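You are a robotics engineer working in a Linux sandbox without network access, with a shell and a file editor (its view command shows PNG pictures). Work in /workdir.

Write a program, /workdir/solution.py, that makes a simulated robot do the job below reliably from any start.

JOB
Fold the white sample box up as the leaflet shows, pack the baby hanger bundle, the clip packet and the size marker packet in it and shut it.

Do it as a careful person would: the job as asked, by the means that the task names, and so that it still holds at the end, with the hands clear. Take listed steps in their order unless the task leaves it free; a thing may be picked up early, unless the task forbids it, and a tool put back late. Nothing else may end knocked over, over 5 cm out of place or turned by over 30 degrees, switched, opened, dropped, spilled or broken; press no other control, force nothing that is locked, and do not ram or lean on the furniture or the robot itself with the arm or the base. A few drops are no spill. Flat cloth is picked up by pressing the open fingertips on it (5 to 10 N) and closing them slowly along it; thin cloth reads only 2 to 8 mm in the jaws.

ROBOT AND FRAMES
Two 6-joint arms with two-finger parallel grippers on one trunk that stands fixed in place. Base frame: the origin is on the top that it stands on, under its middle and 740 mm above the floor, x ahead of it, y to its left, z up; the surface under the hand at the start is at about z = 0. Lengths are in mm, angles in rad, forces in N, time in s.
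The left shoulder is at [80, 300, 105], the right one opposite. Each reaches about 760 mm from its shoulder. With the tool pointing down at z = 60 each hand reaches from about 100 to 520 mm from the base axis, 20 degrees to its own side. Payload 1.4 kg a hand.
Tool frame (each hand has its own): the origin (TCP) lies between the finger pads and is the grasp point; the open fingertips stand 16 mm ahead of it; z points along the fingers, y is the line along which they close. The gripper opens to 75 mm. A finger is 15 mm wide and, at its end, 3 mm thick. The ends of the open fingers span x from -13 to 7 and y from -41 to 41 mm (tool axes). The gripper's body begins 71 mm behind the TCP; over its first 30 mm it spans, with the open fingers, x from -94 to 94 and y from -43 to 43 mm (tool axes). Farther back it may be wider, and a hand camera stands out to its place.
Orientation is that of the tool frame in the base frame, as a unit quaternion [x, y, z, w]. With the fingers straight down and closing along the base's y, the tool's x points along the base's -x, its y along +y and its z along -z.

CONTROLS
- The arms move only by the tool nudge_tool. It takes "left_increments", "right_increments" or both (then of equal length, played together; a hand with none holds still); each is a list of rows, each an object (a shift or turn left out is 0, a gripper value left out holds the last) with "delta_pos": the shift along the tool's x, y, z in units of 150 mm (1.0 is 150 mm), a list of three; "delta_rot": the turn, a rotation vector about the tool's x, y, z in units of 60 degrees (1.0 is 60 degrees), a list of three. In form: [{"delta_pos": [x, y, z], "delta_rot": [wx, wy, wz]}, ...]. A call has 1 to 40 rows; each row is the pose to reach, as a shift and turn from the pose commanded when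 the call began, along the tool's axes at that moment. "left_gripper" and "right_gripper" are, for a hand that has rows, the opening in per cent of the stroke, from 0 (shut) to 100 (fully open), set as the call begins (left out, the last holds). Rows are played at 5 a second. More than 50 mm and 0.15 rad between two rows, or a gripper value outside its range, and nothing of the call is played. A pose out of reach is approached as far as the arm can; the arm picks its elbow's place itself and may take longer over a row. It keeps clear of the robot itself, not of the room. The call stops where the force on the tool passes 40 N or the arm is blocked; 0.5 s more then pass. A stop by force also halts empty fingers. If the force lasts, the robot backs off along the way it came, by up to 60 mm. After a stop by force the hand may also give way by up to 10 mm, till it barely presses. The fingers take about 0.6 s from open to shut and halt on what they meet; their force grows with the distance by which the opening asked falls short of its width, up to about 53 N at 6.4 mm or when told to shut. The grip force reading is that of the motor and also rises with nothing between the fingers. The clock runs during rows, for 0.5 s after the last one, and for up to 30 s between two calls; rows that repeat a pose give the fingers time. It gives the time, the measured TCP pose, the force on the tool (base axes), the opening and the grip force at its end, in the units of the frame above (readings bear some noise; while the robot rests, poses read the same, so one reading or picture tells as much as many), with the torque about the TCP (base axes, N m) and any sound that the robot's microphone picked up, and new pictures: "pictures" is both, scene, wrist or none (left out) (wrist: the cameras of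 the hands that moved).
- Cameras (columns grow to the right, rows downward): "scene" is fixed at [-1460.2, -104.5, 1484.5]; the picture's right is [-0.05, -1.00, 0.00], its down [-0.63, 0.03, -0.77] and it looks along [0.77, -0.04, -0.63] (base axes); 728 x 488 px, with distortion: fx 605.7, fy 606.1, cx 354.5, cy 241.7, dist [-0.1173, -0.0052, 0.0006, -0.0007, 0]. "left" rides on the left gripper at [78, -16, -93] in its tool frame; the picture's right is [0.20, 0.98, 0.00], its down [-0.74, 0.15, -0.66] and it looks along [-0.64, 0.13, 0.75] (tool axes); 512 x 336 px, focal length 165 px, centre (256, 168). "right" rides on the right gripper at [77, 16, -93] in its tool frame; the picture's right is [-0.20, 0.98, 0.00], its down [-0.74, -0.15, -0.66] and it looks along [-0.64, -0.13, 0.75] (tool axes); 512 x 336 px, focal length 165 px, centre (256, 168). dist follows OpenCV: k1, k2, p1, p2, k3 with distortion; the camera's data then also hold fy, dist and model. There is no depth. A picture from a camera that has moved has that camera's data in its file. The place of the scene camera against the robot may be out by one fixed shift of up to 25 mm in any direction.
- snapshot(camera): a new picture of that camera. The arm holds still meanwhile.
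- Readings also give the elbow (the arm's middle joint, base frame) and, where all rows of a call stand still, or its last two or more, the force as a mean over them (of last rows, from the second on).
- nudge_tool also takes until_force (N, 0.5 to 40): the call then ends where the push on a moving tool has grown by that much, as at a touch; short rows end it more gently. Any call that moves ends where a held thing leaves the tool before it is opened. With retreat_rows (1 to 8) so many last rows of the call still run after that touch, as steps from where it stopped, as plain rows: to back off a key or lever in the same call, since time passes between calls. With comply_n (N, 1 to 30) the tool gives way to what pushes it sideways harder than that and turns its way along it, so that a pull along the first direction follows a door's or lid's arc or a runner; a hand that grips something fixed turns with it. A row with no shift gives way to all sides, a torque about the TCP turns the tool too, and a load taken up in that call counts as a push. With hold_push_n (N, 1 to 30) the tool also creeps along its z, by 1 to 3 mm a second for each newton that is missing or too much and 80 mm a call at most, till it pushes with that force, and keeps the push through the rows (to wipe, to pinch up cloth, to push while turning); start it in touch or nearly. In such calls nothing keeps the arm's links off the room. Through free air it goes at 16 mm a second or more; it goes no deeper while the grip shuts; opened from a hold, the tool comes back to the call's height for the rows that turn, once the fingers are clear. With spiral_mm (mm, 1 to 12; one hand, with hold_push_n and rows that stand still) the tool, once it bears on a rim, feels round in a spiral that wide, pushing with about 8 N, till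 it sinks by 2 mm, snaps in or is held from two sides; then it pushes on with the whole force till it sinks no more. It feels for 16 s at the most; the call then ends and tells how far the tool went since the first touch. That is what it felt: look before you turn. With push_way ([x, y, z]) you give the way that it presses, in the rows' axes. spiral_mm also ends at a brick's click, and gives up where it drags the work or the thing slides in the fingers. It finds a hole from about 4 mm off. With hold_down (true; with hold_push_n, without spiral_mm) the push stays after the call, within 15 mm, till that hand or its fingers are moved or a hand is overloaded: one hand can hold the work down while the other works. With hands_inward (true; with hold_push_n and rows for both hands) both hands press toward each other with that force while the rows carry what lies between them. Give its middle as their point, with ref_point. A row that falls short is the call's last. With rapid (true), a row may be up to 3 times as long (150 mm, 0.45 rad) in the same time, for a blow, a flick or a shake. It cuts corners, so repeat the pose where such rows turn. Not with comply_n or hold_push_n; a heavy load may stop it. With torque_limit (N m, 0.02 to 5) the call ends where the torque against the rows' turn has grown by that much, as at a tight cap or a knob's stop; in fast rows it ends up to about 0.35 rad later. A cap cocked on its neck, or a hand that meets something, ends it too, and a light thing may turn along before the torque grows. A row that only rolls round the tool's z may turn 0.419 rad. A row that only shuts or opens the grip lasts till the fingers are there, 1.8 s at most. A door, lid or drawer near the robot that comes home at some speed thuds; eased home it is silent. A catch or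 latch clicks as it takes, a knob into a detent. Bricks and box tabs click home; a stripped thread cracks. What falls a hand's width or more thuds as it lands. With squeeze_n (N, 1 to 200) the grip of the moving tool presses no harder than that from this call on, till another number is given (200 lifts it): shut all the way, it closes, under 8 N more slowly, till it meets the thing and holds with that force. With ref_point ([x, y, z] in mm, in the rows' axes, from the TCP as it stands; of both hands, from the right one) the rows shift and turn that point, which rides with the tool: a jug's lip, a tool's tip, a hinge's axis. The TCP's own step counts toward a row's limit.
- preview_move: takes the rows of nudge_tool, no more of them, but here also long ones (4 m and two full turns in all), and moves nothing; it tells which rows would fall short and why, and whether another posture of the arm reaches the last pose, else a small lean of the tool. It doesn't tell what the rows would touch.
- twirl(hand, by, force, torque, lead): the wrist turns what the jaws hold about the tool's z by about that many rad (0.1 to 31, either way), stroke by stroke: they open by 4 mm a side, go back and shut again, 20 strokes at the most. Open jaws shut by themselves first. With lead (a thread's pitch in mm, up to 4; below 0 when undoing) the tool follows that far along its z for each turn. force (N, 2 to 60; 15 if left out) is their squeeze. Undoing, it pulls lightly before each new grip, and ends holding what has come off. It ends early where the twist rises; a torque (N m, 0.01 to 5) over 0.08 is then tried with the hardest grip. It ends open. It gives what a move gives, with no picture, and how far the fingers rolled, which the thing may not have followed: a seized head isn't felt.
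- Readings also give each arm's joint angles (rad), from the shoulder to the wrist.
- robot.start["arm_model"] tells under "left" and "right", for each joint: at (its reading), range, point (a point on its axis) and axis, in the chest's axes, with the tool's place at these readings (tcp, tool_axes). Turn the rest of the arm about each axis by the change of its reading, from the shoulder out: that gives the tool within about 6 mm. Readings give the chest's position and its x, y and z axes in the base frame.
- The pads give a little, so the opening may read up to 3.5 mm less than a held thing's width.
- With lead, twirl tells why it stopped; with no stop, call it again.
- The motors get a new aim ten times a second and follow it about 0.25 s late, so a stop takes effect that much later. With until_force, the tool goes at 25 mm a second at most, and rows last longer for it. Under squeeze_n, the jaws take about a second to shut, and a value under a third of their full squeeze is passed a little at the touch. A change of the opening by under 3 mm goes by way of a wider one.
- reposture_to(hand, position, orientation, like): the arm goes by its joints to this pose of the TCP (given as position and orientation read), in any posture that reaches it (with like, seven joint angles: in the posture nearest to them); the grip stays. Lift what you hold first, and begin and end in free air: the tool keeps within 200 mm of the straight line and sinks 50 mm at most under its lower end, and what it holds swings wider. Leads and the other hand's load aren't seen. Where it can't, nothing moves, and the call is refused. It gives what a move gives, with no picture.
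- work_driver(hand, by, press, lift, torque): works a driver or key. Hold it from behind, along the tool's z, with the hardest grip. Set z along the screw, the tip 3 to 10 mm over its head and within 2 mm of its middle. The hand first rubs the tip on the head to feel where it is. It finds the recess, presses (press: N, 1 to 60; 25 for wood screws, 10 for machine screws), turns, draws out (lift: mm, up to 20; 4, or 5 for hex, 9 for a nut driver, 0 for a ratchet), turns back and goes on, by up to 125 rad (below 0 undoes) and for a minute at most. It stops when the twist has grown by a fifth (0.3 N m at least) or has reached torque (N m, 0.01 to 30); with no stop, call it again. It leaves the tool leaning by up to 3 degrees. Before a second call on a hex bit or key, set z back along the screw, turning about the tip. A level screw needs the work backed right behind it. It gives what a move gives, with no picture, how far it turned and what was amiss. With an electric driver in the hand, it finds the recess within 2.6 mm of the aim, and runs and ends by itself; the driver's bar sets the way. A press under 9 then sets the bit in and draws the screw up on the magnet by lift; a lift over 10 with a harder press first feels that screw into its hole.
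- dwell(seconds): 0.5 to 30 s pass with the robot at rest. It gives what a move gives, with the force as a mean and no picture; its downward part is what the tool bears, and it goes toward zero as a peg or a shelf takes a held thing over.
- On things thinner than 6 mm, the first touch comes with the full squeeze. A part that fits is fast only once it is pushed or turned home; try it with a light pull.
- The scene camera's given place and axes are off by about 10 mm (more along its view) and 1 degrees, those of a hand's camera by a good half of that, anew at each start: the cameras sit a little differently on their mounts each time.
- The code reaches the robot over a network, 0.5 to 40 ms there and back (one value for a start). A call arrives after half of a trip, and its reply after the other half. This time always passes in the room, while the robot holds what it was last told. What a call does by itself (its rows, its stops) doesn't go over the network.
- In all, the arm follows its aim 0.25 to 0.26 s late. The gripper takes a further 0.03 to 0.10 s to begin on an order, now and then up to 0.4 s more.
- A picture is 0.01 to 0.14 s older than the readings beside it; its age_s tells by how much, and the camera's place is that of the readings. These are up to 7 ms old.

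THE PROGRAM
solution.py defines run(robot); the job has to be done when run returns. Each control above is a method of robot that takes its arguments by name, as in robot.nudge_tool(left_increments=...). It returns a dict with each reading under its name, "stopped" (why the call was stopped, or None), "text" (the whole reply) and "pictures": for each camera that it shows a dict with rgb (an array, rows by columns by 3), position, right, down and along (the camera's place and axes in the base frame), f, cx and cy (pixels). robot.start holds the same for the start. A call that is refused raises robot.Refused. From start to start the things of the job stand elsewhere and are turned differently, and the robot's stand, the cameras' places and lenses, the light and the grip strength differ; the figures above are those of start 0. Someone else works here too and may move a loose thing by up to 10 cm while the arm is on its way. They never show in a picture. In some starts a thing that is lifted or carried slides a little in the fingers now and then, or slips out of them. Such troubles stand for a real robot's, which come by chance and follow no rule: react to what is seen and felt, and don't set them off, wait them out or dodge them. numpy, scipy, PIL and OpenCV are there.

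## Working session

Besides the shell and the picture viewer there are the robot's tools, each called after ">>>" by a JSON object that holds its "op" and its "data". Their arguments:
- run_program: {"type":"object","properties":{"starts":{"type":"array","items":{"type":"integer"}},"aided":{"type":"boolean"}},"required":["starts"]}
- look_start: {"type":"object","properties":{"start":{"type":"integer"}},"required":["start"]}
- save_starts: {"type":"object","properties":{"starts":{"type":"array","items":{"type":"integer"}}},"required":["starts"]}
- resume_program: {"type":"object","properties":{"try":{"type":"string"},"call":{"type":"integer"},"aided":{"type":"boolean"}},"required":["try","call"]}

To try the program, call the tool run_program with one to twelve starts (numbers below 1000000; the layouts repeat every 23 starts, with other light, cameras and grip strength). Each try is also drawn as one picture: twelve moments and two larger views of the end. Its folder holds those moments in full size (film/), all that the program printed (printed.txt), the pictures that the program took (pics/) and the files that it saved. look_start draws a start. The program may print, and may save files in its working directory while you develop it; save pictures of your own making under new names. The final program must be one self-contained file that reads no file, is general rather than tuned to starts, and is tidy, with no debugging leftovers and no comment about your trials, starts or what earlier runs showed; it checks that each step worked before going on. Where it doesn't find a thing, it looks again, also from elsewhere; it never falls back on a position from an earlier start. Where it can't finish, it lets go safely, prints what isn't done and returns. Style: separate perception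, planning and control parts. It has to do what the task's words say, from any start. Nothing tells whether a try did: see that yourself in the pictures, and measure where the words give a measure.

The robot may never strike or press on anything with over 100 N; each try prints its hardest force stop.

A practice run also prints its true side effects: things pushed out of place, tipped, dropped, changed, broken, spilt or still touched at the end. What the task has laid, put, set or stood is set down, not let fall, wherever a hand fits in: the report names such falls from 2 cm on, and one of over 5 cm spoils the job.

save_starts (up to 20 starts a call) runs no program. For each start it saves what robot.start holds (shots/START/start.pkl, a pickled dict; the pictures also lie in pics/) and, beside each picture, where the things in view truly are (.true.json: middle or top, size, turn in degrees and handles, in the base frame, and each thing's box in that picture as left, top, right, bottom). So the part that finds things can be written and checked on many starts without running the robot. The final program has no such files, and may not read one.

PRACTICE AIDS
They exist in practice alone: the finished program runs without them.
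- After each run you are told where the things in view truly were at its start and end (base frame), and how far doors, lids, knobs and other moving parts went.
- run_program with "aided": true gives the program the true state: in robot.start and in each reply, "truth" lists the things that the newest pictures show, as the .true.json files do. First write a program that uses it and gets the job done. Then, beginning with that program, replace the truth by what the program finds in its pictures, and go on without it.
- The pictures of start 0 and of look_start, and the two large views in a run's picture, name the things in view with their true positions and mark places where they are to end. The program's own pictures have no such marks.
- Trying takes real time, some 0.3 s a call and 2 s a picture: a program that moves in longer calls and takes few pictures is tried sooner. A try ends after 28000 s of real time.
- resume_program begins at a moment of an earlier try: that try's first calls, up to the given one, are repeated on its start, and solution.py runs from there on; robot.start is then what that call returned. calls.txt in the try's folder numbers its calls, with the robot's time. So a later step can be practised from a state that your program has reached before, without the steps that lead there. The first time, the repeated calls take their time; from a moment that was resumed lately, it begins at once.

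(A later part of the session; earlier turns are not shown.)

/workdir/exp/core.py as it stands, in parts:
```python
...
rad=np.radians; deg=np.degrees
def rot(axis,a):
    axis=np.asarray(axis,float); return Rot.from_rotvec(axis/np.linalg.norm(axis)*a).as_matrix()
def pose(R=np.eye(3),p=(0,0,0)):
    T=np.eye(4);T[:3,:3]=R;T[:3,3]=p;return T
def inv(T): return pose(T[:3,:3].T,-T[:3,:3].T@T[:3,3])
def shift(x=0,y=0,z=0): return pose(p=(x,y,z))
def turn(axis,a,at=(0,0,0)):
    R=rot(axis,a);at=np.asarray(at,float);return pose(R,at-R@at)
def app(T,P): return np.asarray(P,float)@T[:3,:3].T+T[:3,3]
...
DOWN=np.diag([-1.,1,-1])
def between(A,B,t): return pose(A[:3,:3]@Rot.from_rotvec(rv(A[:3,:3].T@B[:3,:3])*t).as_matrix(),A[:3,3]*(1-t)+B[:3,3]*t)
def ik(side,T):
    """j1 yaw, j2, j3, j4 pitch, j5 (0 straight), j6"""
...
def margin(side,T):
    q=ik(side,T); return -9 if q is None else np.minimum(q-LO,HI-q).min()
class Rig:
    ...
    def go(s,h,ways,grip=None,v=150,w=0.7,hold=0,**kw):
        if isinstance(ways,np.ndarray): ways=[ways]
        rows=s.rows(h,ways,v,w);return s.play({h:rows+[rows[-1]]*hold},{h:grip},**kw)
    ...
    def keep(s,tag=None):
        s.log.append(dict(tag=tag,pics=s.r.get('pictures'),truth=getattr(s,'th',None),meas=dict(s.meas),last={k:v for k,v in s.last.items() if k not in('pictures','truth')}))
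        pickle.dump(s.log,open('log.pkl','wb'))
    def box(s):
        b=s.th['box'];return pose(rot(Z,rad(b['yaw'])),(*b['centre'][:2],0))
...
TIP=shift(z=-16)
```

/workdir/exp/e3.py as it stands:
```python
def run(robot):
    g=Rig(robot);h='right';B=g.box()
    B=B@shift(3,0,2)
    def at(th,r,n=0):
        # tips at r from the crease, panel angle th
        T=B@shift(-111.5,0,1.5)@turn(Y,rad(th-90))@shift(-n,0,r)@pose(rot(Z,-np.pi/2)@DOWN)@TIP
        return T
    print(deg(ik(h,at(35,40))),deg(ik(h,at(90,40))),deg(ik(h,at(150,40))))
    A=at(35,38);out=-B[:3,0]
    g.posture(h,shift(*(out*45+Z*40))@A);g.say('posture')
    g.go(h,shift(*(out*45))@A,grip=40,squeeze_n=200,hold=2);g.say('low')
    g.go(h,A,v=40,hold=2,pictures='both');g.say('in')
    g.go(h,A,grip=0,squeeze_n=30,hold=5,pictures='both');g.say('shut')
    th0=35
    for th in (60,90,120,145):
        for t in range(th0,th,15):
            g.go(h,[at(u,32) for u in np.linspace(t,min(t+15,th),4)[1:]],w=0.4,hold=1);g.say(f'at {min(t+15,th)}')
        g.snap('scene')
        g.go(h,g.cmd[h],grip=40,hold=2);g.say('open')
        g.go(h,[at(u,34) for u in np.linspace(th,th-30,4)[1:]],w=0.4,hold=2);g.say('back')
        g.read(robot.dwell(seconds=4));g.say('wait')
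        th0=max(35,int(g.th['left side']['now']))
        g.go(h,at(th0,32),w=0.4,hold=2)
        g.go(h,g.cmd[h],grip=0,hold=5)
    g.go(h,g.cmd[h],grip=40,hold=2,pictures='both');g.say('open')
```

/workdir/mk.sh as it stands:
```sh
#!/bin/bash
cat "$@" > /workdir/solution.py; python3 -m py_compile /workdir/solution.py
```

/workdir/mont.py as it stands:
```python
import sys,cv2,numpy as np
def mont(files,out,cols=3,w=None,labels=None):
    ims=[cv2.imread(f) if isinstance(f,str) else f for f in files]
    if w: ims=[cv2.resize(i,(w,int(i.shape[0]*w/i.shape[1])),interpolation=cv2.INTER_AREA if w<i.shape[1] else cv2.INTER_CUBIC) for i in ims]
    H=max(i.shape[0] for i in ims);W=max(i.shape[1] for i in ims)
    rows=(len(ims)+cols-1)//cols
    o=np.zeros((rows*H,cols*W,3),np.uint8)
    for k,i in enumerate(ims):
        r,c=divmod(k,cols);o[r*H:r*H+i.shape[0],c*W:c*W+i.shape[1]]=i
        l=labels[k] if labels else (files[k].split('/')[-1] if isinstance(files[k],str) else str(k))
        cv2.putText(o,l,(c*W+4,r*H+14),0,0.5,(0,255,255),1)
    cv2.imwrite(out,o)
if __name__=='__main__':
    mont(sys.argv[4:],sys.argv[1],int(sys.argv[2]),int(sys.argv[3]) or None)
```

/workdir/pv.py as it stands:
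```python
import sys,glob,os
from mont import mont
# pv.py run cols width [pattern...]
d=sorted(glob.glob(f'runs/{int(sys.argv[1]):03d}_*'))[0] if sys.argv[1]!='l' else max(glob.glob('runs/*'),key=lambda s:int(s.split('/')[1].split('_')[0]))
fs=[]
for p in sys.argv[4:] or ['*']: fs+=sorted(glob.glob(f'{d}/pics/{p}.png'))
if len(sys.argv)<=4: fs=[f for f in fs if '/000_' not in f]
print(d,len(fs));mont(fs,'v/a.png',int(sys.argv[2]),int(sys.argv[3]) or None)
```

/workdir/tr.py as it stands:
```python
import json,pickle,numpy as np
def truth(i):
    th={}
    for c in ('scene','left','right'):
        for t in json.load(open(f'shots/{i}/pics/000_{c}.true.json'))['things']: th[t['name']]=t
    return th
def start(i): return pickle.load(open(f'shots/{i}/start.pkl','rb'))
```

>>> {"op": "resume_program", "data": {"try": "runs/008_start12", "call": 38, "aided": true}}

```text
start 12: the program crashed; ended at 57 s after 1 calls; force stops 0; side effects: none; picture: runs/010_start12/film.png
truly, at the start (base frame, mm): white sample box middle [320.0, -315.0, 2.0], turned 53.0 degrees; baby hanger bundle middle [210.0, 102.0, 8.0], turned 49.0 degrees; white sample box inside top [319.0, -314.0, 3.0], turned 53.0 degrees; clip packet middle [310.0, 314.0, 9.0], turned -21.0 degrees; size marker packet middle [537.0, -549.0, 9.0], turned -139.0 degrees; white sample box right side middle [405.0, -203.0, 2.0], turned to 0.0 degrees (shut 90.0, open 0.0); white sample box front wall middle [417.0, -388.0, 2.0], turned to -0.0 degrees (shut 90.0, open 0.0); white sample box right front ear middle [499.0, -274.0, 2.0], turned to -0.0 degrees (shut 90.0, open 0.0); white sample box wall top middle [443.0, -408.0, 2.0], turned to -0.0 degrees (shut 90.0, open 0.0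); white sample box inner wall middle [468.0, -427.0, 2.0], turned to -0.0 degrees (shut 90.0, open 0.0); white sample box back wall middle [224.0, -242.0, 2.0], turned to -0.0 degrees (shut 90.0, open 0.0); white sample box right back ear middle [311.0, -132.0, 2.0], turned to 0.0 degrees (shut 90.0, open 0.0); leaflet middle [572.0, -137.0, 133.0], turned -34.0 degrees; white sample box left side middle [236.0, -427.0, 2.0], turned to 0.0 degrees (shut 90.0, open 0.0); white sample box left front ear middle [330.0, -498.0, 2.0], turned to -0.0 degrees (shut 90.0, open 0.0); white sample box left back ear middle [142.0, -356.0, 2.0], turned to 0.0 degrees (shut 90.0, open 0.0)
truly, at the end (base frame, mm): white sample box middle [318.0, -317.0, 2.0], turned 53.0 degrees; baby hanger bundle middle [210.0, 102.0, 8.0], turned 49.0 degrees; white sample box inside top [317.0, -316.0, 3.0], turned 53.0 degrees; clip packet middle [310.0, 314.0, 9.0], turned -21.0 degrees; size marker packet middle [537.0, -549.0, 9.0], turned -139.0 degrees; white sample box left side middle [233.0, -428.0, 9.0], turned to 14.1 degrees (shut 90.0, open 0.0); white sample box left back ear middle [140.0, -356.0, 9.0], turned to 0.0 degrees (shut 90.0, open 0.0); white sample box left front ear middle [327.0, -499.0, 9.0], turned to 0.0 degrees (shut 90.0, open 0.0); white sample box back wall middle [222.0, -243.0, 2.0], turned to -0.0 degrees (shut 90.0, open 0.0); white sample box front wall middle [414.0, -390.0, 2.0], turned to 0.0 degrees (shut 90.0, open 0.0); white sample box wall top middle [440.0, -410.0, 2.0], turned to -0.0 degrees (shut 90.0, open 0.0); white sample box inner wall middle [465.0, -429.0, 2.0], turned to -0.0 degrees (shut 90.0, open 0.0); white sample box left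 lid wing middle [49.0, -274.0, 2.0], turned to 0.0 degrees (shut 90.0, open 0.0); white sample box right side middle [404.0, -205.0, 2.0], turned to 0.0 degrees (shut 90.0, open 0.0); white sample box lid middle [131.0, -173.0, 2.0], turned to -0.0 degrees (shut 90.0, open 0.0); white sample box right back ear middle [310.0, -133.0, 2.0], turned to 0.1 degrees (shut 90.0, open 0.0)
truly, parts that move: white sample box right side turns from 90 (shut) to 0 (open) degrees: 0 at the start, 0 to 0 on the way, 0 at the end; white sample box front wall turns from 90 (shut) to 0 (open) degrees: -0 at the start, -0 to -0 on the way, 0 at the end; white sample box right front ear turns from 90 (shut) to 0 (open) degrees: -0 at the start, -0 to -0 on the way, -0 at the end; white sample box wall top turns from 90 (shut) to 0 (open) degrees: -0 at the start, -0 to -0 on the way, -0 at the end; white sample box inner wall turns from 90 (shut) to 0 (open) degrees: -0 at the start, -0 to -0 on the way, -0 at the end; white sample box back wall turns from 90 (shut) to 0 (open) degrees: -0 at the start, -0 to -0 on the way, -0 at the end; white sample box right back ear turns from 90 (shut) to 0 (open) degrees: 0 at the start, 0 to 0.1 on the way, 0.1 at the end; white sample box left side turns from 90 (shut) to 0 (open) degrees: 0 at the start, 0 to 14.1 on the way, 14.1 at the end
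[-66.6  27.  113.   75.2  45.4 -44.7] [-29.8   0.2 119.6  60.2   0.    7.2] [  3.7  40.6  97.4  90.5 -41.   59.9]
Traceback (most recent call last):
  File "solution.py", line 98, in run
    g.posture(h,shift(*(out*45+Z*40))@A);g.say('posture')
    ~~~~~~~~~^^^^^^^^^^^^^^^^^^^^^^^^^^^
  File "solution.py", line 75, in posture
    r=s.robot.reposture_to(hand=h,position=T[:3,3].tolist(),orientation=Rot.from_matrix(T[:3,:3]).as_quat().tolist());s.read(r);s.n+=1;s.cmd[h]=T.copy()
Refused: it found no way there; nothing moved
```

```bash
cd /workdir; python3 - <<'E'
import sys;sys.path.insert(0,'exp');from core import *
B=pose(rot(Z,rad(53)),(318,-317,0))@shift(3,0,2)
def at(th,r,n=0): return B@shift(-111.5,0,1.5)@turn(Y,rad(th-90))@shift(-n,0,r)@pose(rot(Z,-np.pi/2)@DOWN)@TIP
out=-B[:3,0]
for T in (at(35,38),shift(*(out*45+Z*40))@at(35,38),shift(*(out*45))@at(35,38),at(135,32)): print(T[:3,3],T[:3,2].round(2).tolist(),deg(ik('right',T)))
E
sed -i "s/g.posture(h,shift(\*(out\*45+Z\*40))@A)/g.go(h,shift(*(out*45+Z*30))@A,hold=3)/; s/for th in (60,90,120,145)/for th in (60,90,115,140)/" exp/e3.py;  ./mk.sh exp/core.py exp/e3.py
```

```text
[ 226.1 -439.    34.5] [0.49, 0.65, -0.57] [-66.3  26.9 113.4  74.7  45.6 -44.4]
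[ 199.  -474.9   74.5] [0.49, 0.65, -0.57] [-73.3  28.4 101.5  90.3  41.3 -52. ]
[ 199.  -474.9   34.5] [0.49, 0.65, -0.57] [-73.3  32.7 105.   82.5  41.3 -52. ]
[ 273.1 -376.5   37.4] [-0.43, -0.56, -0.71] [ -1.8  26.2 106.8  77.  -35.3  44.9]
```

>>> {"op": "resume_program", "data": {"try": "runs/008_start12", "call": 38, "aided": true}}

```text
start 12: the program ran to its end; ended at 159 s after 48 calls; force stops 0; side effects: none; picture: runs/011_start12/film.png
truly, at the start (base frame, mm): white sample box middle [320.0, -315.0, 2.0], turned 53.0 degrees; baby hanger bundle middle [210.0, 102.0, 8.0], turned 49.0 degrees; white sample box inside top [319.0, -314.0, 3.0], turned 53.0 degrees; clip packet middle [310.0, 314.0, 9.0], turned -21.0 degrees; size marker packet middle [537.0, -549.0, 9.0], turned -139.0 degrees; white sample box right side middle [405.0, -203.0, 2.0], turned to 0.0 degrees (shut 90.0, open 0.0); white sample box front wall middle [417.0, -388.0, 2.0], turned to -0.0 degrees (shut 90.0, open 0.0); white sample box right front ear middle [499.0, -274.0, 2.0], turned to -0.0 degrees (shut 90.0, open 0.0); white sample box wall top middle [443.0, -408.0, 2.0], turned to -0.0 degrees (shut 90.0, open 0.0); white sample box inner wall middle [468.0, -427.0, 2.0], turned to -0.0 degrees (shut 90.0, open 0.0); white sample box back wall middle [224.0, -242.0, 2.0], turned to -0.0 degrees (shut 90.0, open 0.0); white sample box right back ear middle [311.0, -132.0, 2.0], turned to 0.0 degrees (shut 90.0, open 0.0); leaflet middle [572.0, -137.0, 133.0], turned -34.0 degrees; white sample box left side middle [236.0, -427.0, 2.0], turned to 0.0 degrees (shut 90.0, open 0.0); white sample box left front ear middle [330.0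, -498.0, 2.0], turned to -0.0 degrees (shut 90.0, open 0.0); white sample box left back ear middle [142.0, -356.0, 2.0], turned to 0.0 degrees (shut 90.0, open 0.0)
truly, at the end (base frame, mm): white sample box middle [351.0, -295.0, 2.0], turned 53.0 degrees; baby hanger bundle middle [210.0, 102.0, 8.0], turned 49.0 degrees; white sample box inside top [350.0, -294.0, 3.0], turned 53.0 degrees; clip packet middle [310.0, 314.0, 9.0], turned -21.0 degrees; size marker packet middle [537.0, -549.0, 9.0], turned -139.0 degrees; white sample box left side middle [267.0, -405.0, 13.0], turned to 22.5 degrees (shut 90.0, open 0.0); white sample box left back ear middle [174.0, -333.0, 13.0], turned to -0.0 degrees (shut 90.0, open 0.0); white sample box left front ear middle [360.0, -476.0, 13.0], turned to -0.0 degrees (shut 90.0, open 0.0); white sample box back wall middle [255.0, -221.0, 2.0], turned to 0.0 degrees (shut 90.0, open 0.0); white sample box left lid wing middle [82.0, -252.0, 2.0], turned to 0.3 degrees (shut 90.0, open 0.0); white sample box front wall middle [447.0, -368.0, 2.0], turned to 0.1 degrees (shut 90.0, open 0.0); white sample box wall top middle [473.0, -388.0, 2.0], turned to 0.1 degrees (shut 90.0, open 0.0); white sample box inner wall middle [498.0, -407.0, 2.0], turned to 0.1 degrees (shut 90.0, open 0.0); white sample box lid middle [164.0, -151.0, 2.0], turned to -0.0 degrees (shut 90.0, open 0.0); white sample box right side middle [437.0, -183.0, 2.0], turned to 0.7 degrees (shut 90.0, open 0.0); white sample box right back ear middle [343.0, -112.0, 2.0], turned to 0.9 degrees (shut 90.0, open 0.0)
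truly, parts that move: white sample box right side turns from 90 (shut) to 0 (open) degrees: 0 at the start, 0 to 0.7 on the way, 0.7 at the end; white sample box front wall turns from 90 (shut) to 0 (open) degrees: -0 at the start, -0 to 0.5 on the way, 0.1 at the end; white sample box right front ear turns from 90 (shut) to 0 (open) degrees: -0 at the start, -0 to 0.6 on the way, 0.6 at the end; white sample box wall top turns from 90 (shut) to 0 (open) degrees: -0 at the start, -0 to 0.1 on the way, 0.1 at the end; white sample box inner wall turns from 90 (shut) to 0 (open) degrees: -0 at the start, -0 to 0.1 on the way, 0.1 at the end; white sample box back wall turns from 90 (shut) to 0 (open) degrees: -0 at the start, -0.7 to 0.1 on the way, 0 at the end; white sample box right back ear turns from 90 (shut) to 0 (open) degrees: 0 at the start, -0.5 to 1 on the way, 0.9 at the end; white sample box left side turns from 90 (shut) to 0 (open) degrees: 0 at the start, 0 to 52.2 on the way, 22.5 at the end
.4] e[ 1.3  0.3 -1.6] 2.5d F[ 1. -4.  0.] g0.0/16 box[351, -295, 2]52.0 t0 {'ls': 22, 'rs': 1, 'rbe': 1}
23 at 80 p[ 247.8 -410.9   50.1] e[ 0.1 -0.6 -0.7] 2.0d F[ 2. -4.  0.] g0.0/17 box[351, -295, 2]52.0 t0 {'ls': 22, 'rs': 1, 'rbe': 1}
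24 at 95 p[ 252.9 -398.7   48.8] e[-2.3  1.6 -2.5] 2.1d F[-2. -0. -1.] g0.0/17 box[351, -295, 2]52.0 t0 {'ls': 22, 'rs': 1, 'rbe': 1}
25 at 110 p[ 260.  -388.9   46.7] e[-2.6  1.6 -1.9] 2.3d F[-4. -0. -1.] g0.0/17 box[351, -295, 2]52.0 t0 {'ls': 22, 'rs': 1, 'rbe': 1}
26 at 115 p[ 261.9 -386.    45.9] e[-3.   1.5 -1.1] 2.4d F[-4. -1. -2.] g0.0/16 box[351, -295, 2]52.0 t0 {'ls': 22, 'rs': 1, 'rbe': 1}
28 open p[ 262.7 -386.3   46.5] e[-2.2  1.2 -0.5] 2.0d F[-5. -0. -1.] g39.8/0 box[351, -295, 2]52.0 t0 {'ls': 22, 'rs': 1, 'rbe': 1}
29 back p[ 251.5 -407.    52.5] e[ 1.4  0.1 -0.8] 1.1d F[ 5. -2.  1.] g39.8/0 box[351, -295, 2]52.0 t0 {'ls': 22, 'rs': 1, 'rbe': 1}
29 wait p[ 251.1 -406.8   52.3] e[ 1.   0.3 -1. ] 1.1d F[ 4. -1.  1.] g39.8/0 box[351, -295, 2]52.0 t0 {'ls': 22, 'rs': 1, 'rbe': 1}
32 at 50 p[ 235.9 -429.    40.1] e[ 1.8 -0.7 -0.2] 2.2d F[ 1. -5.  1.] g0.0/16 box[351, -295, 2]52.0 t0 {'ls': 22, 'rs': 1, 'rbe': 1}
33 at 65 p[ 241.7 -420.8   46.3] e[ 1.2 -0.9 -0.7] 2.2d F[ 2. -6.  0.] g0.0/16 box[351, -295, 2]52.0 t0 {'ls': 22, 'rs': 1, 'rbe': 1}
34 at 80 p[ 249.2 -410.4   50.8] e[ 1.5 -0.1  0. ] 2.4d F[ 3. -4.  1.] g0.0/17 box[351, -295, 2]52.0 t0 {'ls': 22, 'rs': 1, 'rbe': 1}
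35 at 95 p[ 253.5 -400.1   49.2] e[-1.7  0.2 -2.1] 2.3d F[-0. -1. -1.] g0.0/17 box[351, -295, 2]52.0 t0 {'ls': 22, 'rs': 1, 'rbe': 1}
36 at 110 p[ 260.3 -389.5   47.7] e[-2.3  1.  -0.9] 2.3d F[-5. -1. -2.] g0.0/16 box[351, -295, 2]52.0 t0 {'ls': 22, 'rs': 1, 'rbe': 1}
37 at 125 p[ 266.4 -380.7   41.7] e[-2.9  1.  -1.1] 2.4d F[-6. -1. -0.] g0.0/17 box[351, -295, 2]52.0 t0 {'ls': 22, 'rs': 1, 'rbe': 1}
38 at 140 p[ 272.5 -373.2   34.2] e[-2.3  1.1 -0.2] 2.5d F[-5. -2. -1.] g0.0/17 box[351, -295, 2]52.0 t0 {'ls': 22, 'rs': 1, 'rbe': 1}
40 open p[ 270.8 -374.5   36.8] e[-4.  -0.2  2.4] 1.8d F[-5. -1.  1.] g40.0/0 box[351, -295, 2]53.0 t0 {'ls': 22, 'rs': 1, 'rbe': 1}
41 back p[ 265.6 -388.9   51. ] e[2.6 1.1 0.5] 0.4d F[4. 0. 0.] g40.0/0 box[351, -295, 2]53.0 t0 {'ls': 22, 'rs': 1, 'rbe': 1}
41 wait p[ 264.9 -388.7   50.5] e[1.9 1.3 0. ] 0.5d F[4. 0. 1.] g40.0/0 box[351, -295, 2]53.0 t0 {'ls': 22, 'rs': 1, 'rbe': 1}
44 open p[ 228.6 -432.9   31.7] e[-0.4  2.2  0.7] 0.8d F[0. 4. 1.] g40.0/0 box[351, -295, 2]53.0 t0 {'ls': 22, 'rs': 1, 'rbe': 1}
```

```bash
cd /workdir; head -22 runs/011_start12/printed.txt | cut -c1-170; python3 pv.py l 3 600 '*_right' '0[0-5]*_scene' ; ls runs/011_start12/pics/*.png
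```

```text
[-66.6  27.  113.   75.2  45.4 -44.7] [-29.8   0.2 119.6  60.2   0.    7.2] [  3.7  40.6  97.4  90.5 -41.   59.9]
1 posture p[ 200.9 -468.6   65.4] e[1.9 6.3 0.9] 0.7d F[-1.  5.  0.] g74.9/0 box[318, -317, 2]53.0 t0 {'ls': 14}
2 low p[ 202.5 -472.6   43. ] e[3.5 2.3 8.5] 0.7d F[ 1. -0.  2.] g40.1/0 box[318, -317, 2]53.0 t0 {'ls': 14}
3 in p[ 225.1 -437.3   36.1] e[-1.   1.7  1.6] 1.0d F[ 0. -5. -2.] g40.1/0 box[319, -316, 2]53.0 t0 {'ls': 14}
4 shut p[ 228.2 -436.2   38.6] e[2.1 2.8 4.1] 2.1d F[-1. -4.  0.] g2.7/30 box[329, -310, 2]52.0 t0 {'ls': 29, 'bw': -1}
5 at 50 p[ 239.1 -422.7   49.3] e[5.  5.6 9. ] 3.5d F[ 0. -6.  0.] g2.5/29 box[338, -307, 2]51.0 t0 {'ls': 43}
6 at 60 p[ 243.8 -417.5   54.9] e[5.5 5.3 9.8] 3.8d F[ 1. -6.  2.] g2.7/30 box[338, -307, 2]51.0 t0 {'ls': 52}
8 open p[ 243.  -422.    50.5] e[4.7 0.8 5.4] 2.0d F[ 0. -4. -0.] g39.8/0 box[341, -303, 2]52.0 t0 {'ls': 23, 'rfe': 1}
9 back p[ 228.8 -433.2   33.3] e[2.2 5.  4.8] 1.1d F[-0.  5.  1.] g39.8/0 box[341, -303, 2]52.0 t0 {'ls': 23, 'rfe': 1}
9 wait p[ 228.9 -433.7   33.3] e[2.3 4.5 4.8] 1.1d F[-0.  4.  1.] g39.8/0 box[341, -303, 2]52.0 t0 {'ls': 23, 'rfe': 1}
12 at 50 p[ 239.3 -427.2   47.1] e[5.2 1.1 6.8] 2.8d F[ 0. -5.  1.] g2.2/31 box[343, -303, 2]52.0 t0 {'ls': 34, 'rfe': 1}
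13 at 65 p[ 244.8 -419.6   52.6] e[4.3 0.3 5.6] 2.2d F[ 1. -4.  1.] g2.5/32 box[347, -299, 3]52.0 t1 {'ls': 36, 'rs': 1, 'rbe': 1, 'rfe': 1}
  STOP stopped in row 5 (right hand): the held thing left the tool; the commanded pose is now the measured one
14 at 80 p[ 248.8 -414.5   56.1] e[0. 0. 0.] 0.0d F[1. 2. 0.] g0.0/39 box[351, -295, 2]52.0 t0 {'ls': 22, 'rs': 1, 'rbe': 1, 'rfe': 1}
15 at 90 p[ 252.1 -402.6   49.7] e[-0.6  1.1 -1.8] 2.3d F[ 2. -3.  0.] g0.0/39 box[351, -295, 2]52.0 t0 {'ls': 22, 'rs': 1, 'rbe': 1, 'rfe': 1}
17 open p[ 251.8 -403.1   49.6] e[-0.9  0.6 -1.9] 1.8d F[ 2. -2.  0.] g40.2/0 box[351, -295, 2]52.0 t0 {'ls': 22, 'rs': 1, 'rbe': 1}
18 back p[ 237.6 -422.4   44.8] e[-0.1  1.2 -2. ] 0.2d F[-0.  3. -1.] g40.2/0 box[351, -295, 2]52.0 t0 {'ls': 22, 'rs': 1, 'rbe': 1}
18 wait p[ 237.7 -422.7   44.9] e[ 0.   0.9 -1.9] 0.4d F[-1.  3.  0.] g40.2/0 box[351, -295, 2]52.0 t0 {'ls': 22, 'rs': 1, 'rbe': 1}
21 at 50 p[ 236.  -428.8   39.5] e[ 1.9 -0.5 -0.8] 2.4d F[ 1. -5.  0.] g0.0/16 box[351, -295, 2]52.0 t0 {'ls': 22, 'rs': 1, 'rbe': 1}
22 at 65 p[ 241.8 -419.6   45.4] e[ 1.3  0.3 -1.6] 2.5d F[ 1. -4.  0.] g0.0/16 box[351, -295, 2]52.0 t0 {'ls': 22, 'rs': 1, 'rbe': 1}
23 at 80 p[ 247.8 -410.9   50.1] e[ 0.1 -0.6 -0.7] 2.0d F[ 2. -4.  0.] g0.0/17 box[351, -295, 2]52.0 t0 {'ls': 22, 'rs': 1, 'rbe': 1}
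24 at 95 p[ 252.9 -398.7   48.8] e[-2.3  1.6 -2.5] 2.1d F[-2. -0. -1.] g0.0/17 box[351, -295, 2]52.0 t0 {'ls': 22, 'rs': 1, 'rbe': 1}
runs/011_start12 7
runs/011_start12/pics/049_scene.png
runs/011_start12/pics/052_right.png
runs/011_start12/pics/052_scene.png
runs/011_start12/pics/053_right.png
runs/011_start12/pics/053_scene.png
runs/011_start12/pics/056_scene.png
runs/011_start12/pics/069_scene.png
runs/011_start12/pics/084_scene.png
runs/011_start12/pics/100_scene.png
runs/011_start12/pics/107_right.png
runs/011_start12/pics/107_scene.png
```

View /workdir/v/a.png

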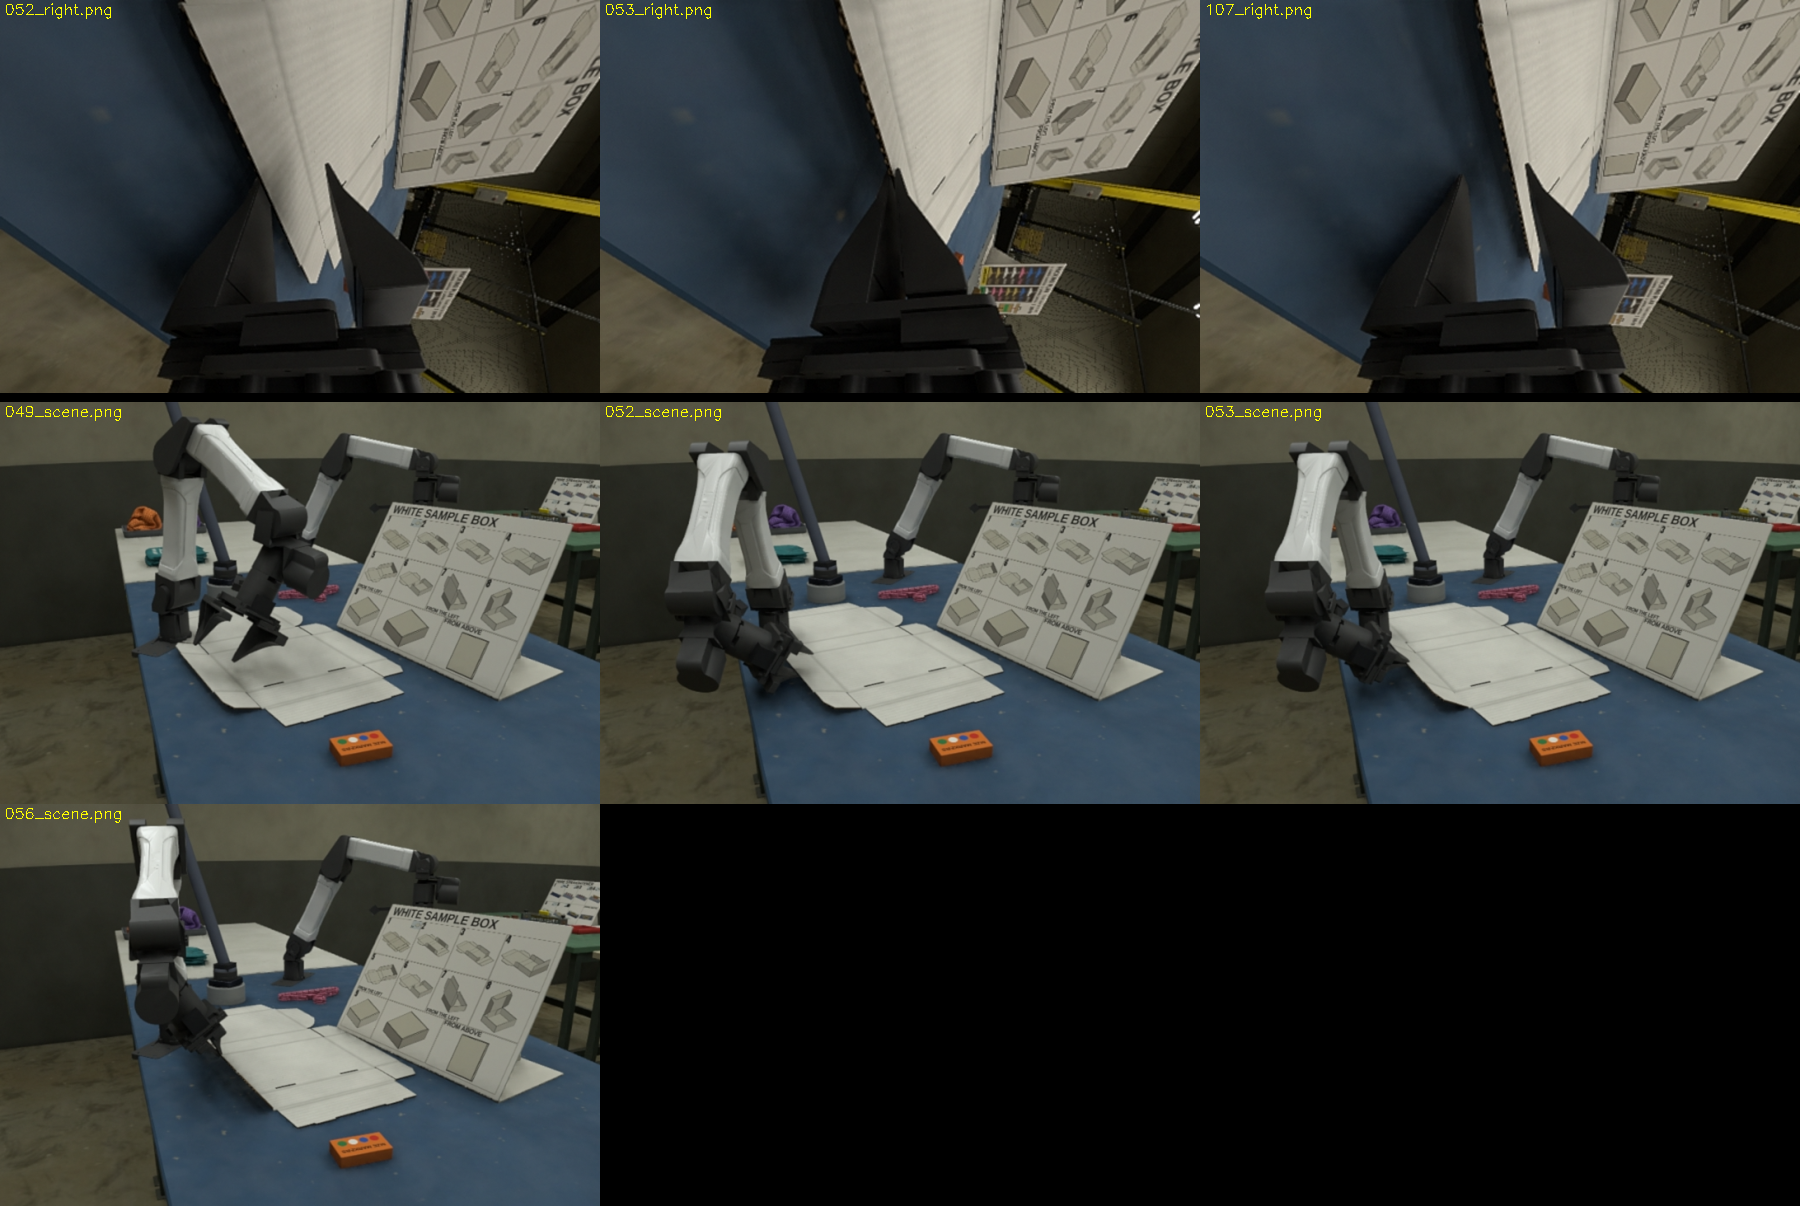

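```bash
cd /workdir
python3 - <<'E'
from tr import *
import cv2
from mont import mont
ims=[]
for h in ('left','right'):
    S=np.array([start(i)['pictures'][h]['rgb'] for i in range(40)]).astype(float)
    ims.append(np.clip((np.median(S,0)/255)**.5*255,0,255).astype('u1')[...,::-1])
    for i in (3,9): ims.append(np.clip((S[i]/255)**.5*255,0,255).astype('u1')[...,::-1])
    from scipy.spatial.transform import Rotation as Rot
    o=[]
    for i in range(6):
        d=start(i);R=Rot.from_quat(d[h+'_orientation']).as_matrix();p=d['pictures'][h]
        print(h,(R.T@(p['position']-d[h+'_position'])).round(1),(R.T@p['along']).round(3),(R.T@p['right']).round(3),p['f'],p['cx'],p.get('dist'))
mont(ims,'v/a.png',3,640)
E
cat > exp/e2.py <<'E'
def facing(h,p,yaw=0,out=0,side=0):
    a=np.arctan2(p[1]-(300 if h=='left' else -300),p[0]-60)
    return pose(rot(Z,a)@rot(Y,-rad(out))@rot(X,rad(side))@rot(Z,rad(yaw))@DOWN,p)
def run(robot):
    g=Rig(robot);h='right';B=g.box();rs=np.random.RandomState(1);k=0
    L=g.th.get('leaflet')
    while k<26:
        p=app(B,(rs.uniform(-140,60),rs.uniform(-120,60),rs.uniform(55,140)))
        T=facing(h,p,rs.uniform(-105,105),rs.uniform(-10,35),rs.uniform(-40,30))
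        if min(margin(h,between(g.cmd[h],T,t)) for t in np.linspace(.1,1,10))<0.03 or np.hypot(*(app(T,(-45,0,-165))[:2]-(60,-300)))<170 or app(inv(B),app(T,(-45,0,-165)))[0]>130: continue
        k+=1;g.go(h,T,hold=3,pictures='wrist',grip=[75,75,40,0][k%4]);g.keep('survey');g.log[-1]['cmd']=T
    g.keep()
E
./mk.sh exp/core.py exp/e2.py
```

```text
left [ 77.7 -16.6 -93.5] [-0.644  0.133  0.754] [ 0.203  0.979 -0.   ] 164.8 256.0 None
left [ 77.1 -16.5 -93.4] [-0.642  0.133  0.755] [ 0.203  0.979 -0.   ] 164.8 256.0 None
left [ 76.7 -16.  -93.2] [-0.643  0.134  0.754] [ 0.203  0.979 -0.001] 164.8 256.0 None
left [ 77.  -15.5 -93.6] [-0.642  0.134  0.755] [ 0.203  0.979 -0.001] 164.8 256.0 None
left [ 77.8 -15.6 -93.6] [-0.642  0.131  0.755] [0.201 0.98  0.001] 164.8 256.0 None
left [ 77.2 -16.7 -93.4] [-0.643  0.135  0.754] [ 0.205  0.979 -0.   ] 164.8 256.0 None
right [ 78.2  16.4 -92.6] [-0.644 -0.133  0.753] [-0.204  0.979 -0.001] 164.8 256.0 None
right [ 78.4  15.4 -92.4] [-0.643 -0.134  0.754] [-0.204  0.979 -0.   ] 164.8 256.0 None
right [ 77.5  15.2 -92.4] [-0.643 -0.134  0.754] [-0.205  0.979 -0.001] 164.8 256.0 None
right [ 77.3  15.6 -92.7] [-0.643 -0.131  0.754] [-0.201  0.98  -0.001] 164.8 256.0 None
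right [ 76.7  15.7 -92.5] [-0.642 -0.134  0.755] [-0.204  0.979 -0.   ] 164.8 256.0 None
right [ 78.5  15.4 -92.5] [-0.643 -0.13   0.755] [-0.2    0.98  -0.002] 164.8 256.0 None
```

View /workdir/v/a.png

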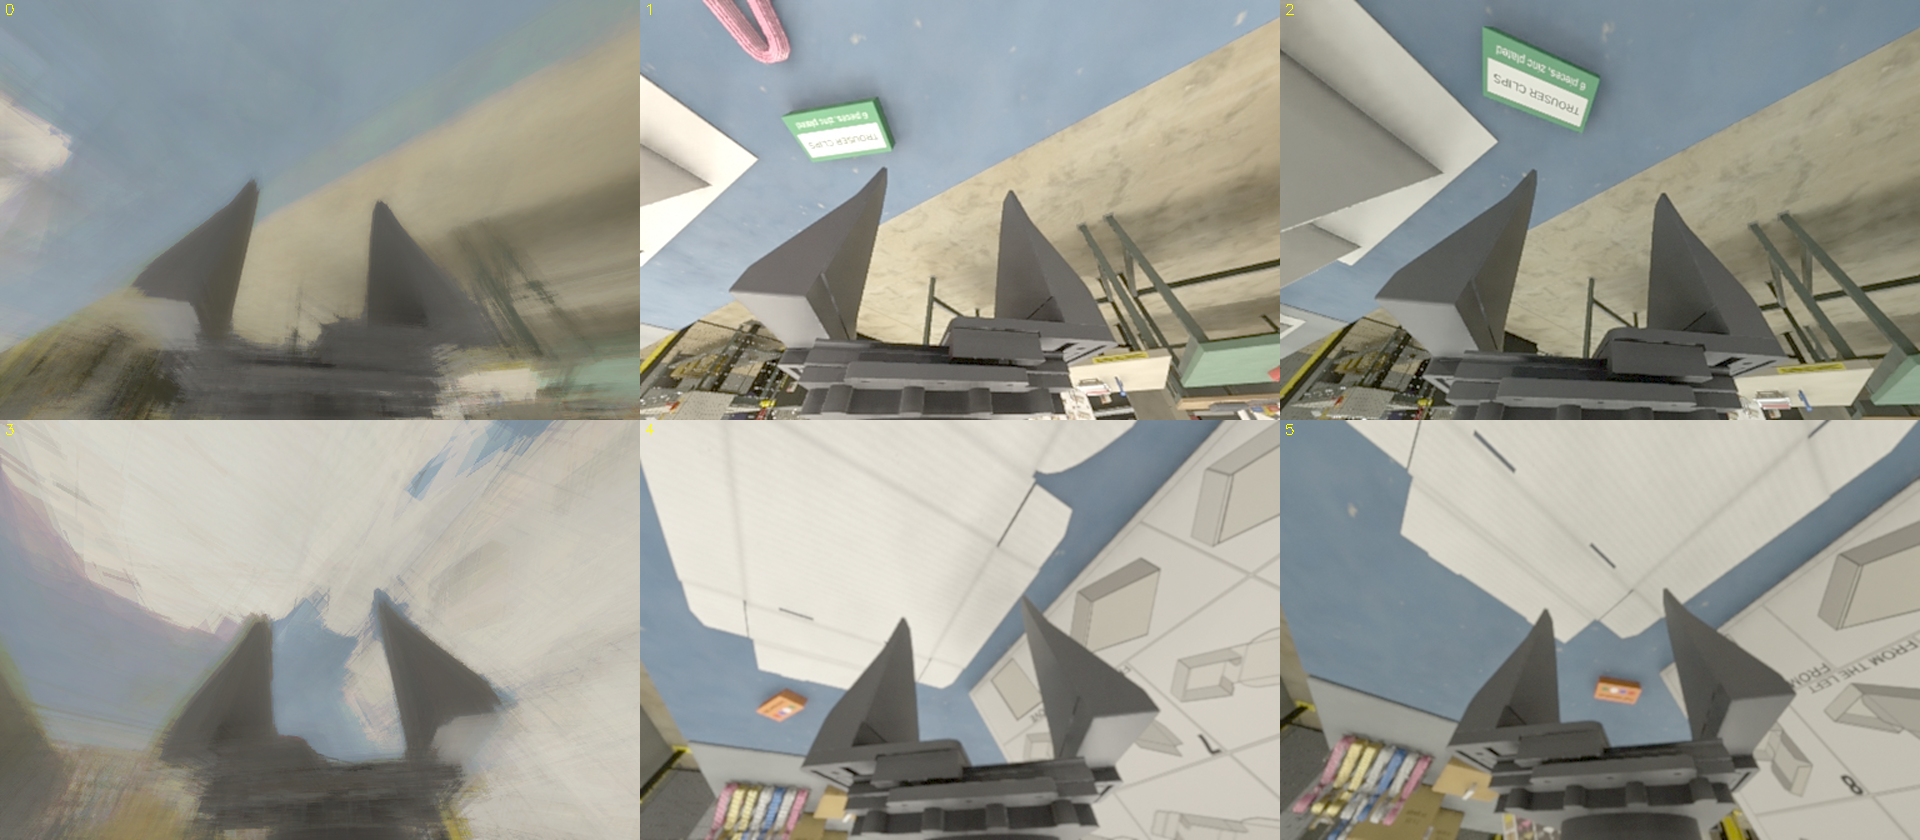

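>>> {"op": "run_program", "data": {"starts": [12,13,35], "aided": true}}

```text
start 12: the program ran to its end; ended at 81 s after 26 calls; force stops 0; side effects: none; picture: runs/012_start12/film.png
truly, at the start (base frame, mm): white sample box middle [320.0, -315.0, 2.0], turned 53.0 degrees; baby hanger bundle middle [210.0, 102.0, 8.0], turned 49.0 degrees; white sample box inside top [319.0, -314.0, 3.0], turned 53.0 degrees; clip packet middle [310.0, 314.0, 9.0], turned -21.0 degrees; size marker packet middle [537.0, -549.0, 9.0], turned -139.0 degrees; white sample box right side middle [405.0, -203.0, 2.0], turned to 0.0 degrees (shut 90.0, open 0.0); white sample box front wall middle [417.0, -388.0, 2.0], turned to -0.0 degrees (shut 90.0, open 0.0); white sample box right front ear middle [499.0, -274.0, 2.0], turned to -0.0 degrees (shut 90.0, open 0.0); white sample box wall top middle [443.0, -408.0, 2.0], turned to -0.0 degrees (shut 90.0, open 0.0); white sample box inner wall middle [468.0, -427.0, 2.0], turned to -0.0 degrees (shut 90.0, open 0.0); white sample box back wall middle [224.0, -242.0, 2.0], turned to -0.0 degrees (shut 90.0, open 0.0); white sample box right back ear middle [311.0, -132.0, 2.0], turned to 0.0 degrees (shut 90.0, open 0.0); leaflet middle [572.0, -137.0, 133.0], turned -34.0 degrees; white sample box left side middle [236.0, -427.0, 2.0], turned to 0.0 degrees (shut 90.0, open 0.0); white sample box left front ear middle [330.0, -498.0, 2.0], turned to -0.0 degrees (shut 90.0, open 0.0); white sample box left back ear middle [142.0, -356.0, 2.0], turned to 0.0 degrees (shut 90.0, open 0.0)
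truly, at the end (base frame, mm): white sample box middle [320.0, -315.0, 2.0], turned 53.0 degrees; baby hanger bundle middle [210.0, 102.0, 8.0], turned 49.0 degrees; white sample box inside top [319.0, -314.0, 3.0], turned 53.0 degrees; clip packet middle [310.0, 314.0, 9.0], turned -21.0 degrees; size marker packet middle [537.0, -549.0, 9.0], turned -139.0 degrees; white sample box left side middle [236.0, -427.0, 2.0], turned to 0.0 degrees (shut 90.0, open 0.0); white sample box back wall middle [224.0, -242.0, 2.0], turned to -0.0 degrees (shut 90.0, open 0.0); white sample box left back ear middle [142.0, -356.0, 2.0], turned to 0.0 degrees (shut 90.0, open 0.0); white sample box front wall middle [417.0, -388.0, 2.0], turned to -0.0 degrees (shut 90.0, open 0.0); white sample box left front ear middle [330.0, -498.0, 2.0], turned to -0.0 degrees (shut 90.0, open 0.0); white sample box lid middle [132.0, -173.0, 2.0], turned to 0.0 degrees (shut 90.0, open 0.0); white sample box left lid wing middle [51.0, -274.0, 2.0], turned to 0.0 degrees (shut 90.0, open 0.0); white sample box right side middle [405.0, -203.0, 2.0], turned to 0.0 degrees (shut 90.0, open 0.0); white sample box wall top middle [443.0, -408.0, 2.0], turned to -0.0 degrees (shut 90.0, open 0.0); white sample box right back ear middle [311.0, -132.0, 2.0], turned to 0.0 degrees (shut 90.0, open 0.0); white sample box inner wall middle [468.0, -427.0, 2.0], turned to -0.0 degrees (shut 90.0, open 0.0)
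truly, parts that move: white sample box right side turns from 90 (shut) to 0 (open) degrees: 0 at the start, 0 to 0 on the way, 0 at the end; white sample box front wall turns from 90 (shut) to 0 (open) degrees: -0 at the start, -0 to -0 on the way, -0 at the end; white sample box right front ear turns from 90 (shut) to 0 (open) degrees: -0 at the start, -0 to -0 on the way, -0 at the end; white sample box wall top turns from 90 (shut) to 0 (open) degrees: -0 at the start, -0 to -0 on the way, -0 at the end; white sample box inner wall turns from 90 (shut) to 0 (open) degrees: -0 at the start, -0 to -0 on the way, -0 at the end; white sample box back wall turns from 90 (shut) to 0 (open) degrees: -0 at the start, -0 to -0 on the way, -0 at the end; white sample box right back ear turns from 90 (shut) to 0 (open) degrees: 0 at the start, 0 to 0 on the way, 0 at the end; white sample box left side turns from 90 (shut) to 0 (open) degrees: 0 at the start, 0 to 0 on the way, 0 at the end

start 13: the program ran to its end; ended at 83 s after 26 calls; force stops 0; side effects: none; picture: runs/012_start13/film.png
truly, at the start (base frame, mm): white sample box middle [295.0, -389.0, 2.0], turned 64.0 degrees; baby hanger bundle middle [161.0, 82.0, 8.0], turned 67.0 degrees; white sample box inside top [294.0, -388.0, 3.0], turned 64.0 degrees; clip packet middle [262.0, 243.0, 9.0], turned -54.0 degrees; size marker packet middle [612.0, -472.0, 9.0], turned 32.0 degrees; white sample box right side middle [356.0, -262.0, 2.0], turned to 0.0 degrees (shut 90.0, open 0.0); white sample box right front ear middle [462.0, -313.0, 2.0], turned to -0.0 degrees (shut 90.0, open 0.0); white sample box front wall middle [404.0, -441.0, 2.0], turned to -0.0 degrees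 (shut 90.0, open 0.0); white sample box wall top middle [434.0, -455.0, 2.0], turned to -0.0 degrees (shut 90.0, open 0.0); leaflet middle [517.0, -117.0, 133.0], turned -30.0 degrees; white sample box right back ear middle [250.0, -211.0, 2.0], turned to 0.0 degrees (shut 90.0, open 0.0); white sample box inner wall middle [462.0, -469.0, 2.0], turned to -0.0 degrees (shut 90.0, open 0.0); white sample box back wall middle [186.0, -336.0, 2.0], turned to -0.0 degrees (shut 90.0, open 0.0); white sample box left side middle [235.0, -516.0, 2.0], turned to 0.0 degrees (shut 90.0, open 0.0); white sample box left front ear middle [341.0, -566.0, 2.0], turned to -0.0 degrees (shut 90.0, open 0.0); white sample box right lid wing middle [135.0, -168.0, 2.0], turned to 0.0 degrees (shut 90.0, open 0.0)
truly, at the end (base frame, mm): white sample box middle [295.0, -389.0, 2.0], turned 64.0 degrees; baby hanger bundle middle [161.0, 82.0, 8.0], turned 67.0 degrees; white sample box inside top [294.0, -388.0, 3.0], turned 64.0 degrees; clip packet middle [262.0, 243.0, 9.0], turned -54.0 degrees; size marker packet middle [612.0, -472.0, 9.0], turned 32.0 degrees; white sample box left side middle [235.0, -516.0, 2.0], turned to 0.0 degrees (shut 90.0, open 0.0); white sample box front wall middle [404.0, -441.0, 2.0], turned to -0.0 degrees (shut 90.0, open 0.0); white sample box left front ear middle [341.0, -566.0, 2.0], turned to -0.0 degrees (shut 90.0, open 0.0); white sample box wall top middle [434.0, -455.0, 2.0], turned to -0.0 degrees (shut 90.0, open 0.0); white sample box back wall middle [186.0, -336.0, 2.0], turned to -0.0 degrees (shut 90.0, open 0.0); white sample box inner wall middle [462.0, -469.0, 2.0], turned to -0.0 degrees (shut 90.0, open 0.0); white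 sample box left back ear middle [129.0, -465.0, 2.0], turned to 0.0 degrees (shut 90.0, open 0.0); white sample box right side middle [356.0, -262.0, 2.0], turned to 0.0 degrees (shut 90.0, open 0.0); white sample box right front ear middle [462.0, -313.0, 2.0], turned to -0.0 degrees (shut 90.0, open 0.0); white sample box right back ear middle [250.0, -211.0, 2.0], turned to 0.0 degrees (shut 90.0, open 0.0); white sample box lid middle [82.0, -287.0, 2.0], turned to 0.0 degrees (shut 90.0, open 0.0)
truly, parts that move: white sample box right side turns from 90 (shut) to 0 (open) degrees: 0 at the start, 0 to 0 on the way, 0 at the end; white sample box right front ear turns from 90 (shut) to 0 (open) degrees: -0 at the start, -0 to -0 on the way, -0 at the end; white sample box front wall turns from 90 (shut) to 0 (open) degrees: -0 at the start, -0 to -0 on the way, -0 at the end; white sample box wall top turns from 90 (shut) to 0 (open) degrees: -0 at the start, -0 to -0 on the way, -0 at the end; white sample box right back ear turns from 90 (shut) to 0 (open) degrees: 0 at the start, 0 to 0 on the way, 0 at the end; white sample box inner wall turns from 90 (shut) to 0 (open) degrees: -0 at the start, -0 to -0 on the way, -0 at the end; white sample box back wall turns from 90 (shut) to 0 (open) degrees: -0 at the start, -0 to -0 on the way, -0 at the end; white sample box left side turns from 90 (shut) to 0 (open) degrees: 0 at the start, 0 to 0 on the way, 0 at the end

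start 35: the program ran to its end; ended at 81 s after 26 calls; force stops 0; side effects: none; picture: runs/012_start35/film.png
truly, at the start (base frame, mm): white sample box middle [320.0, -315.0, 2.0], turned 53.0 degrees; baby hanger bundle middle [210.0, 102.0, 8.0], turned 49.0 degrees; white sample box inside top [319.0, -314.0, 3.0], turned 53.0 degrees; clip packet middle [310.0, 314.0, 9.0], turned -21.0 degrees; size marker packet middle [537.0, -549.0, 9.0], turned -139.0 degrees; white sample box right side middle [405.0, -203.0, 2.0], turned to 0.0 degrees (shut 90.0, open 0.0); white sample box front wall middle [417.0, -388.0, 2.0], turned to -0.0 degrees (shut 90.0, open 0.0); white sample box right front ear middle [499.0, -274.0, 2.0], turned to -0.0 degrees (shut 90.0, open 0.0); white sample box wall top middle [443.0, -408.0, 2.0], turned to -0.0 degrees (shut 90.0, open 0.0); white sample box inner wall middle [468.0, -427.0, 2.0], turned to -0.0 degrees (shut 90.0, open 0.0); white sample box back wall middle [224.0, -242.0, 2.0], turned to -0.0 degrees (shut 90.0, open 0.0); white sample box right back ear middle [311.0, -132.0, 2.0], turned to 0.0 degrees (shut 90.0, open 0.0); leaflet middle [572.0, -137.0, 133.0], turned -34.0 degrees; white sample box left side middle [236.0, -427.0, 2.0], turned to 0.0 degrees (shut 90.0, open 0.0); white sample box left front ear middle [330.0, -498.0, 2.0], turned to -0.0 degrees (shut 90.0, open 0.0); white sample box left back ear middle [142.0, -356.0, 2.0], turned to 0.0 degrees (shut 90.0, open 0.0)
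truly, at the end (base frame, mm): white sample box middle [320.0, -315.0, 2.0], turned 53.0 degrees; baby hanger bundle middle [210.0, 102.0, 8.0], turned 49.0 degrees; white sample box inside top [319.0, -314.0, 3.0], turned 53.0 degrees; clip packet middle [310.0, 314.0, 9.0], turned -21.0 degrees; size marker packet middle [537.0, -549.0, 9.0], turned -139.0 degrees; white sample box left side middle [236.0, -427.0, 2.0], turned to 0.0 degrees (shut 90.0, open 0.0); white sample box back wall middle [224.0, -242.0, 2.0], turned to -0.0 degrees (shut 90.0, open 0.0); white sample box left back ear middle [142.0, -356.0, 2.0], turned to 0.0 degrees (shut 90.0, open 0.0); white sample box front wall middle [417.0, -388.0, 2.0], turned to -0.0 degrees (shut 90.0, open 0.0); white sample box left front ear middle [330.0, -498.0, 2.0], turned to -0.0 degrees (shut 90.0, open 0.0); white sample box lid middle [132.0, -173.0, 2.0], turned to 0.0 degrees (shut 90.0, open 0.0); white sample box left lid wing middle [51.0, -274.0, 2.0], turned to 0.0 degrees (shut 90.0, open 0.0); white sample box right side middle [405.0, -203.0, 2.0], turned to 0.0 degrees (shut 90.0, open 0.0); white sample box wall top middle [443.0, -408.0, 2.0], turned to -0.0 degrees (shut 90.0, open 0.0); white sample box right back ear middle [311.0, -132.0, 2.0], turned to 0.0 degrees (shut 90.0, open 0.0); white sample box inner wall middle [468.0, -427.0, 2.0], turned to -0.0 degrees (shut 90.0, open 0.0)
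truly, parts that move: white sample box right side turns from 90 (shut) to 0 (open) degrees: 0 at the start, 0 to 0 on the way, 0 at the end; white sample box front wall turns from 90 (shut) to 0 (open) degrees: -0 at the start, -0 to -0 on the way, -0 at the end; white sample box right front ear turns from 90 (shut) to 0 (open) degrees: -0 at the start, -0 to -0 on the way, -0 at the end; white sample box wall top turns from 90 (shut) to 0 (open) degrees: -0 at the start, -0 to -0 on the way, -0 at the end; white sample box inner wall turns from 90 (shut) to 0 (open) degrees: -0 at the start, -0 to -0 on the way, -0 at the end; white sample box back wall turns from 90 (shut) to 0 (open) degrees: -0 at the start, -0 to -0 on the way, -0 at the end; white sample box right back ear turns from 90 (shut) to 0 (open) degrees: 0 at the start, 0 to 0 on the way, 0 at the end; white sample box left side turns from 90 (shut) to 0 (open) degrees: 0 at the start, 0 to 0 on the way, 0 at the end
```

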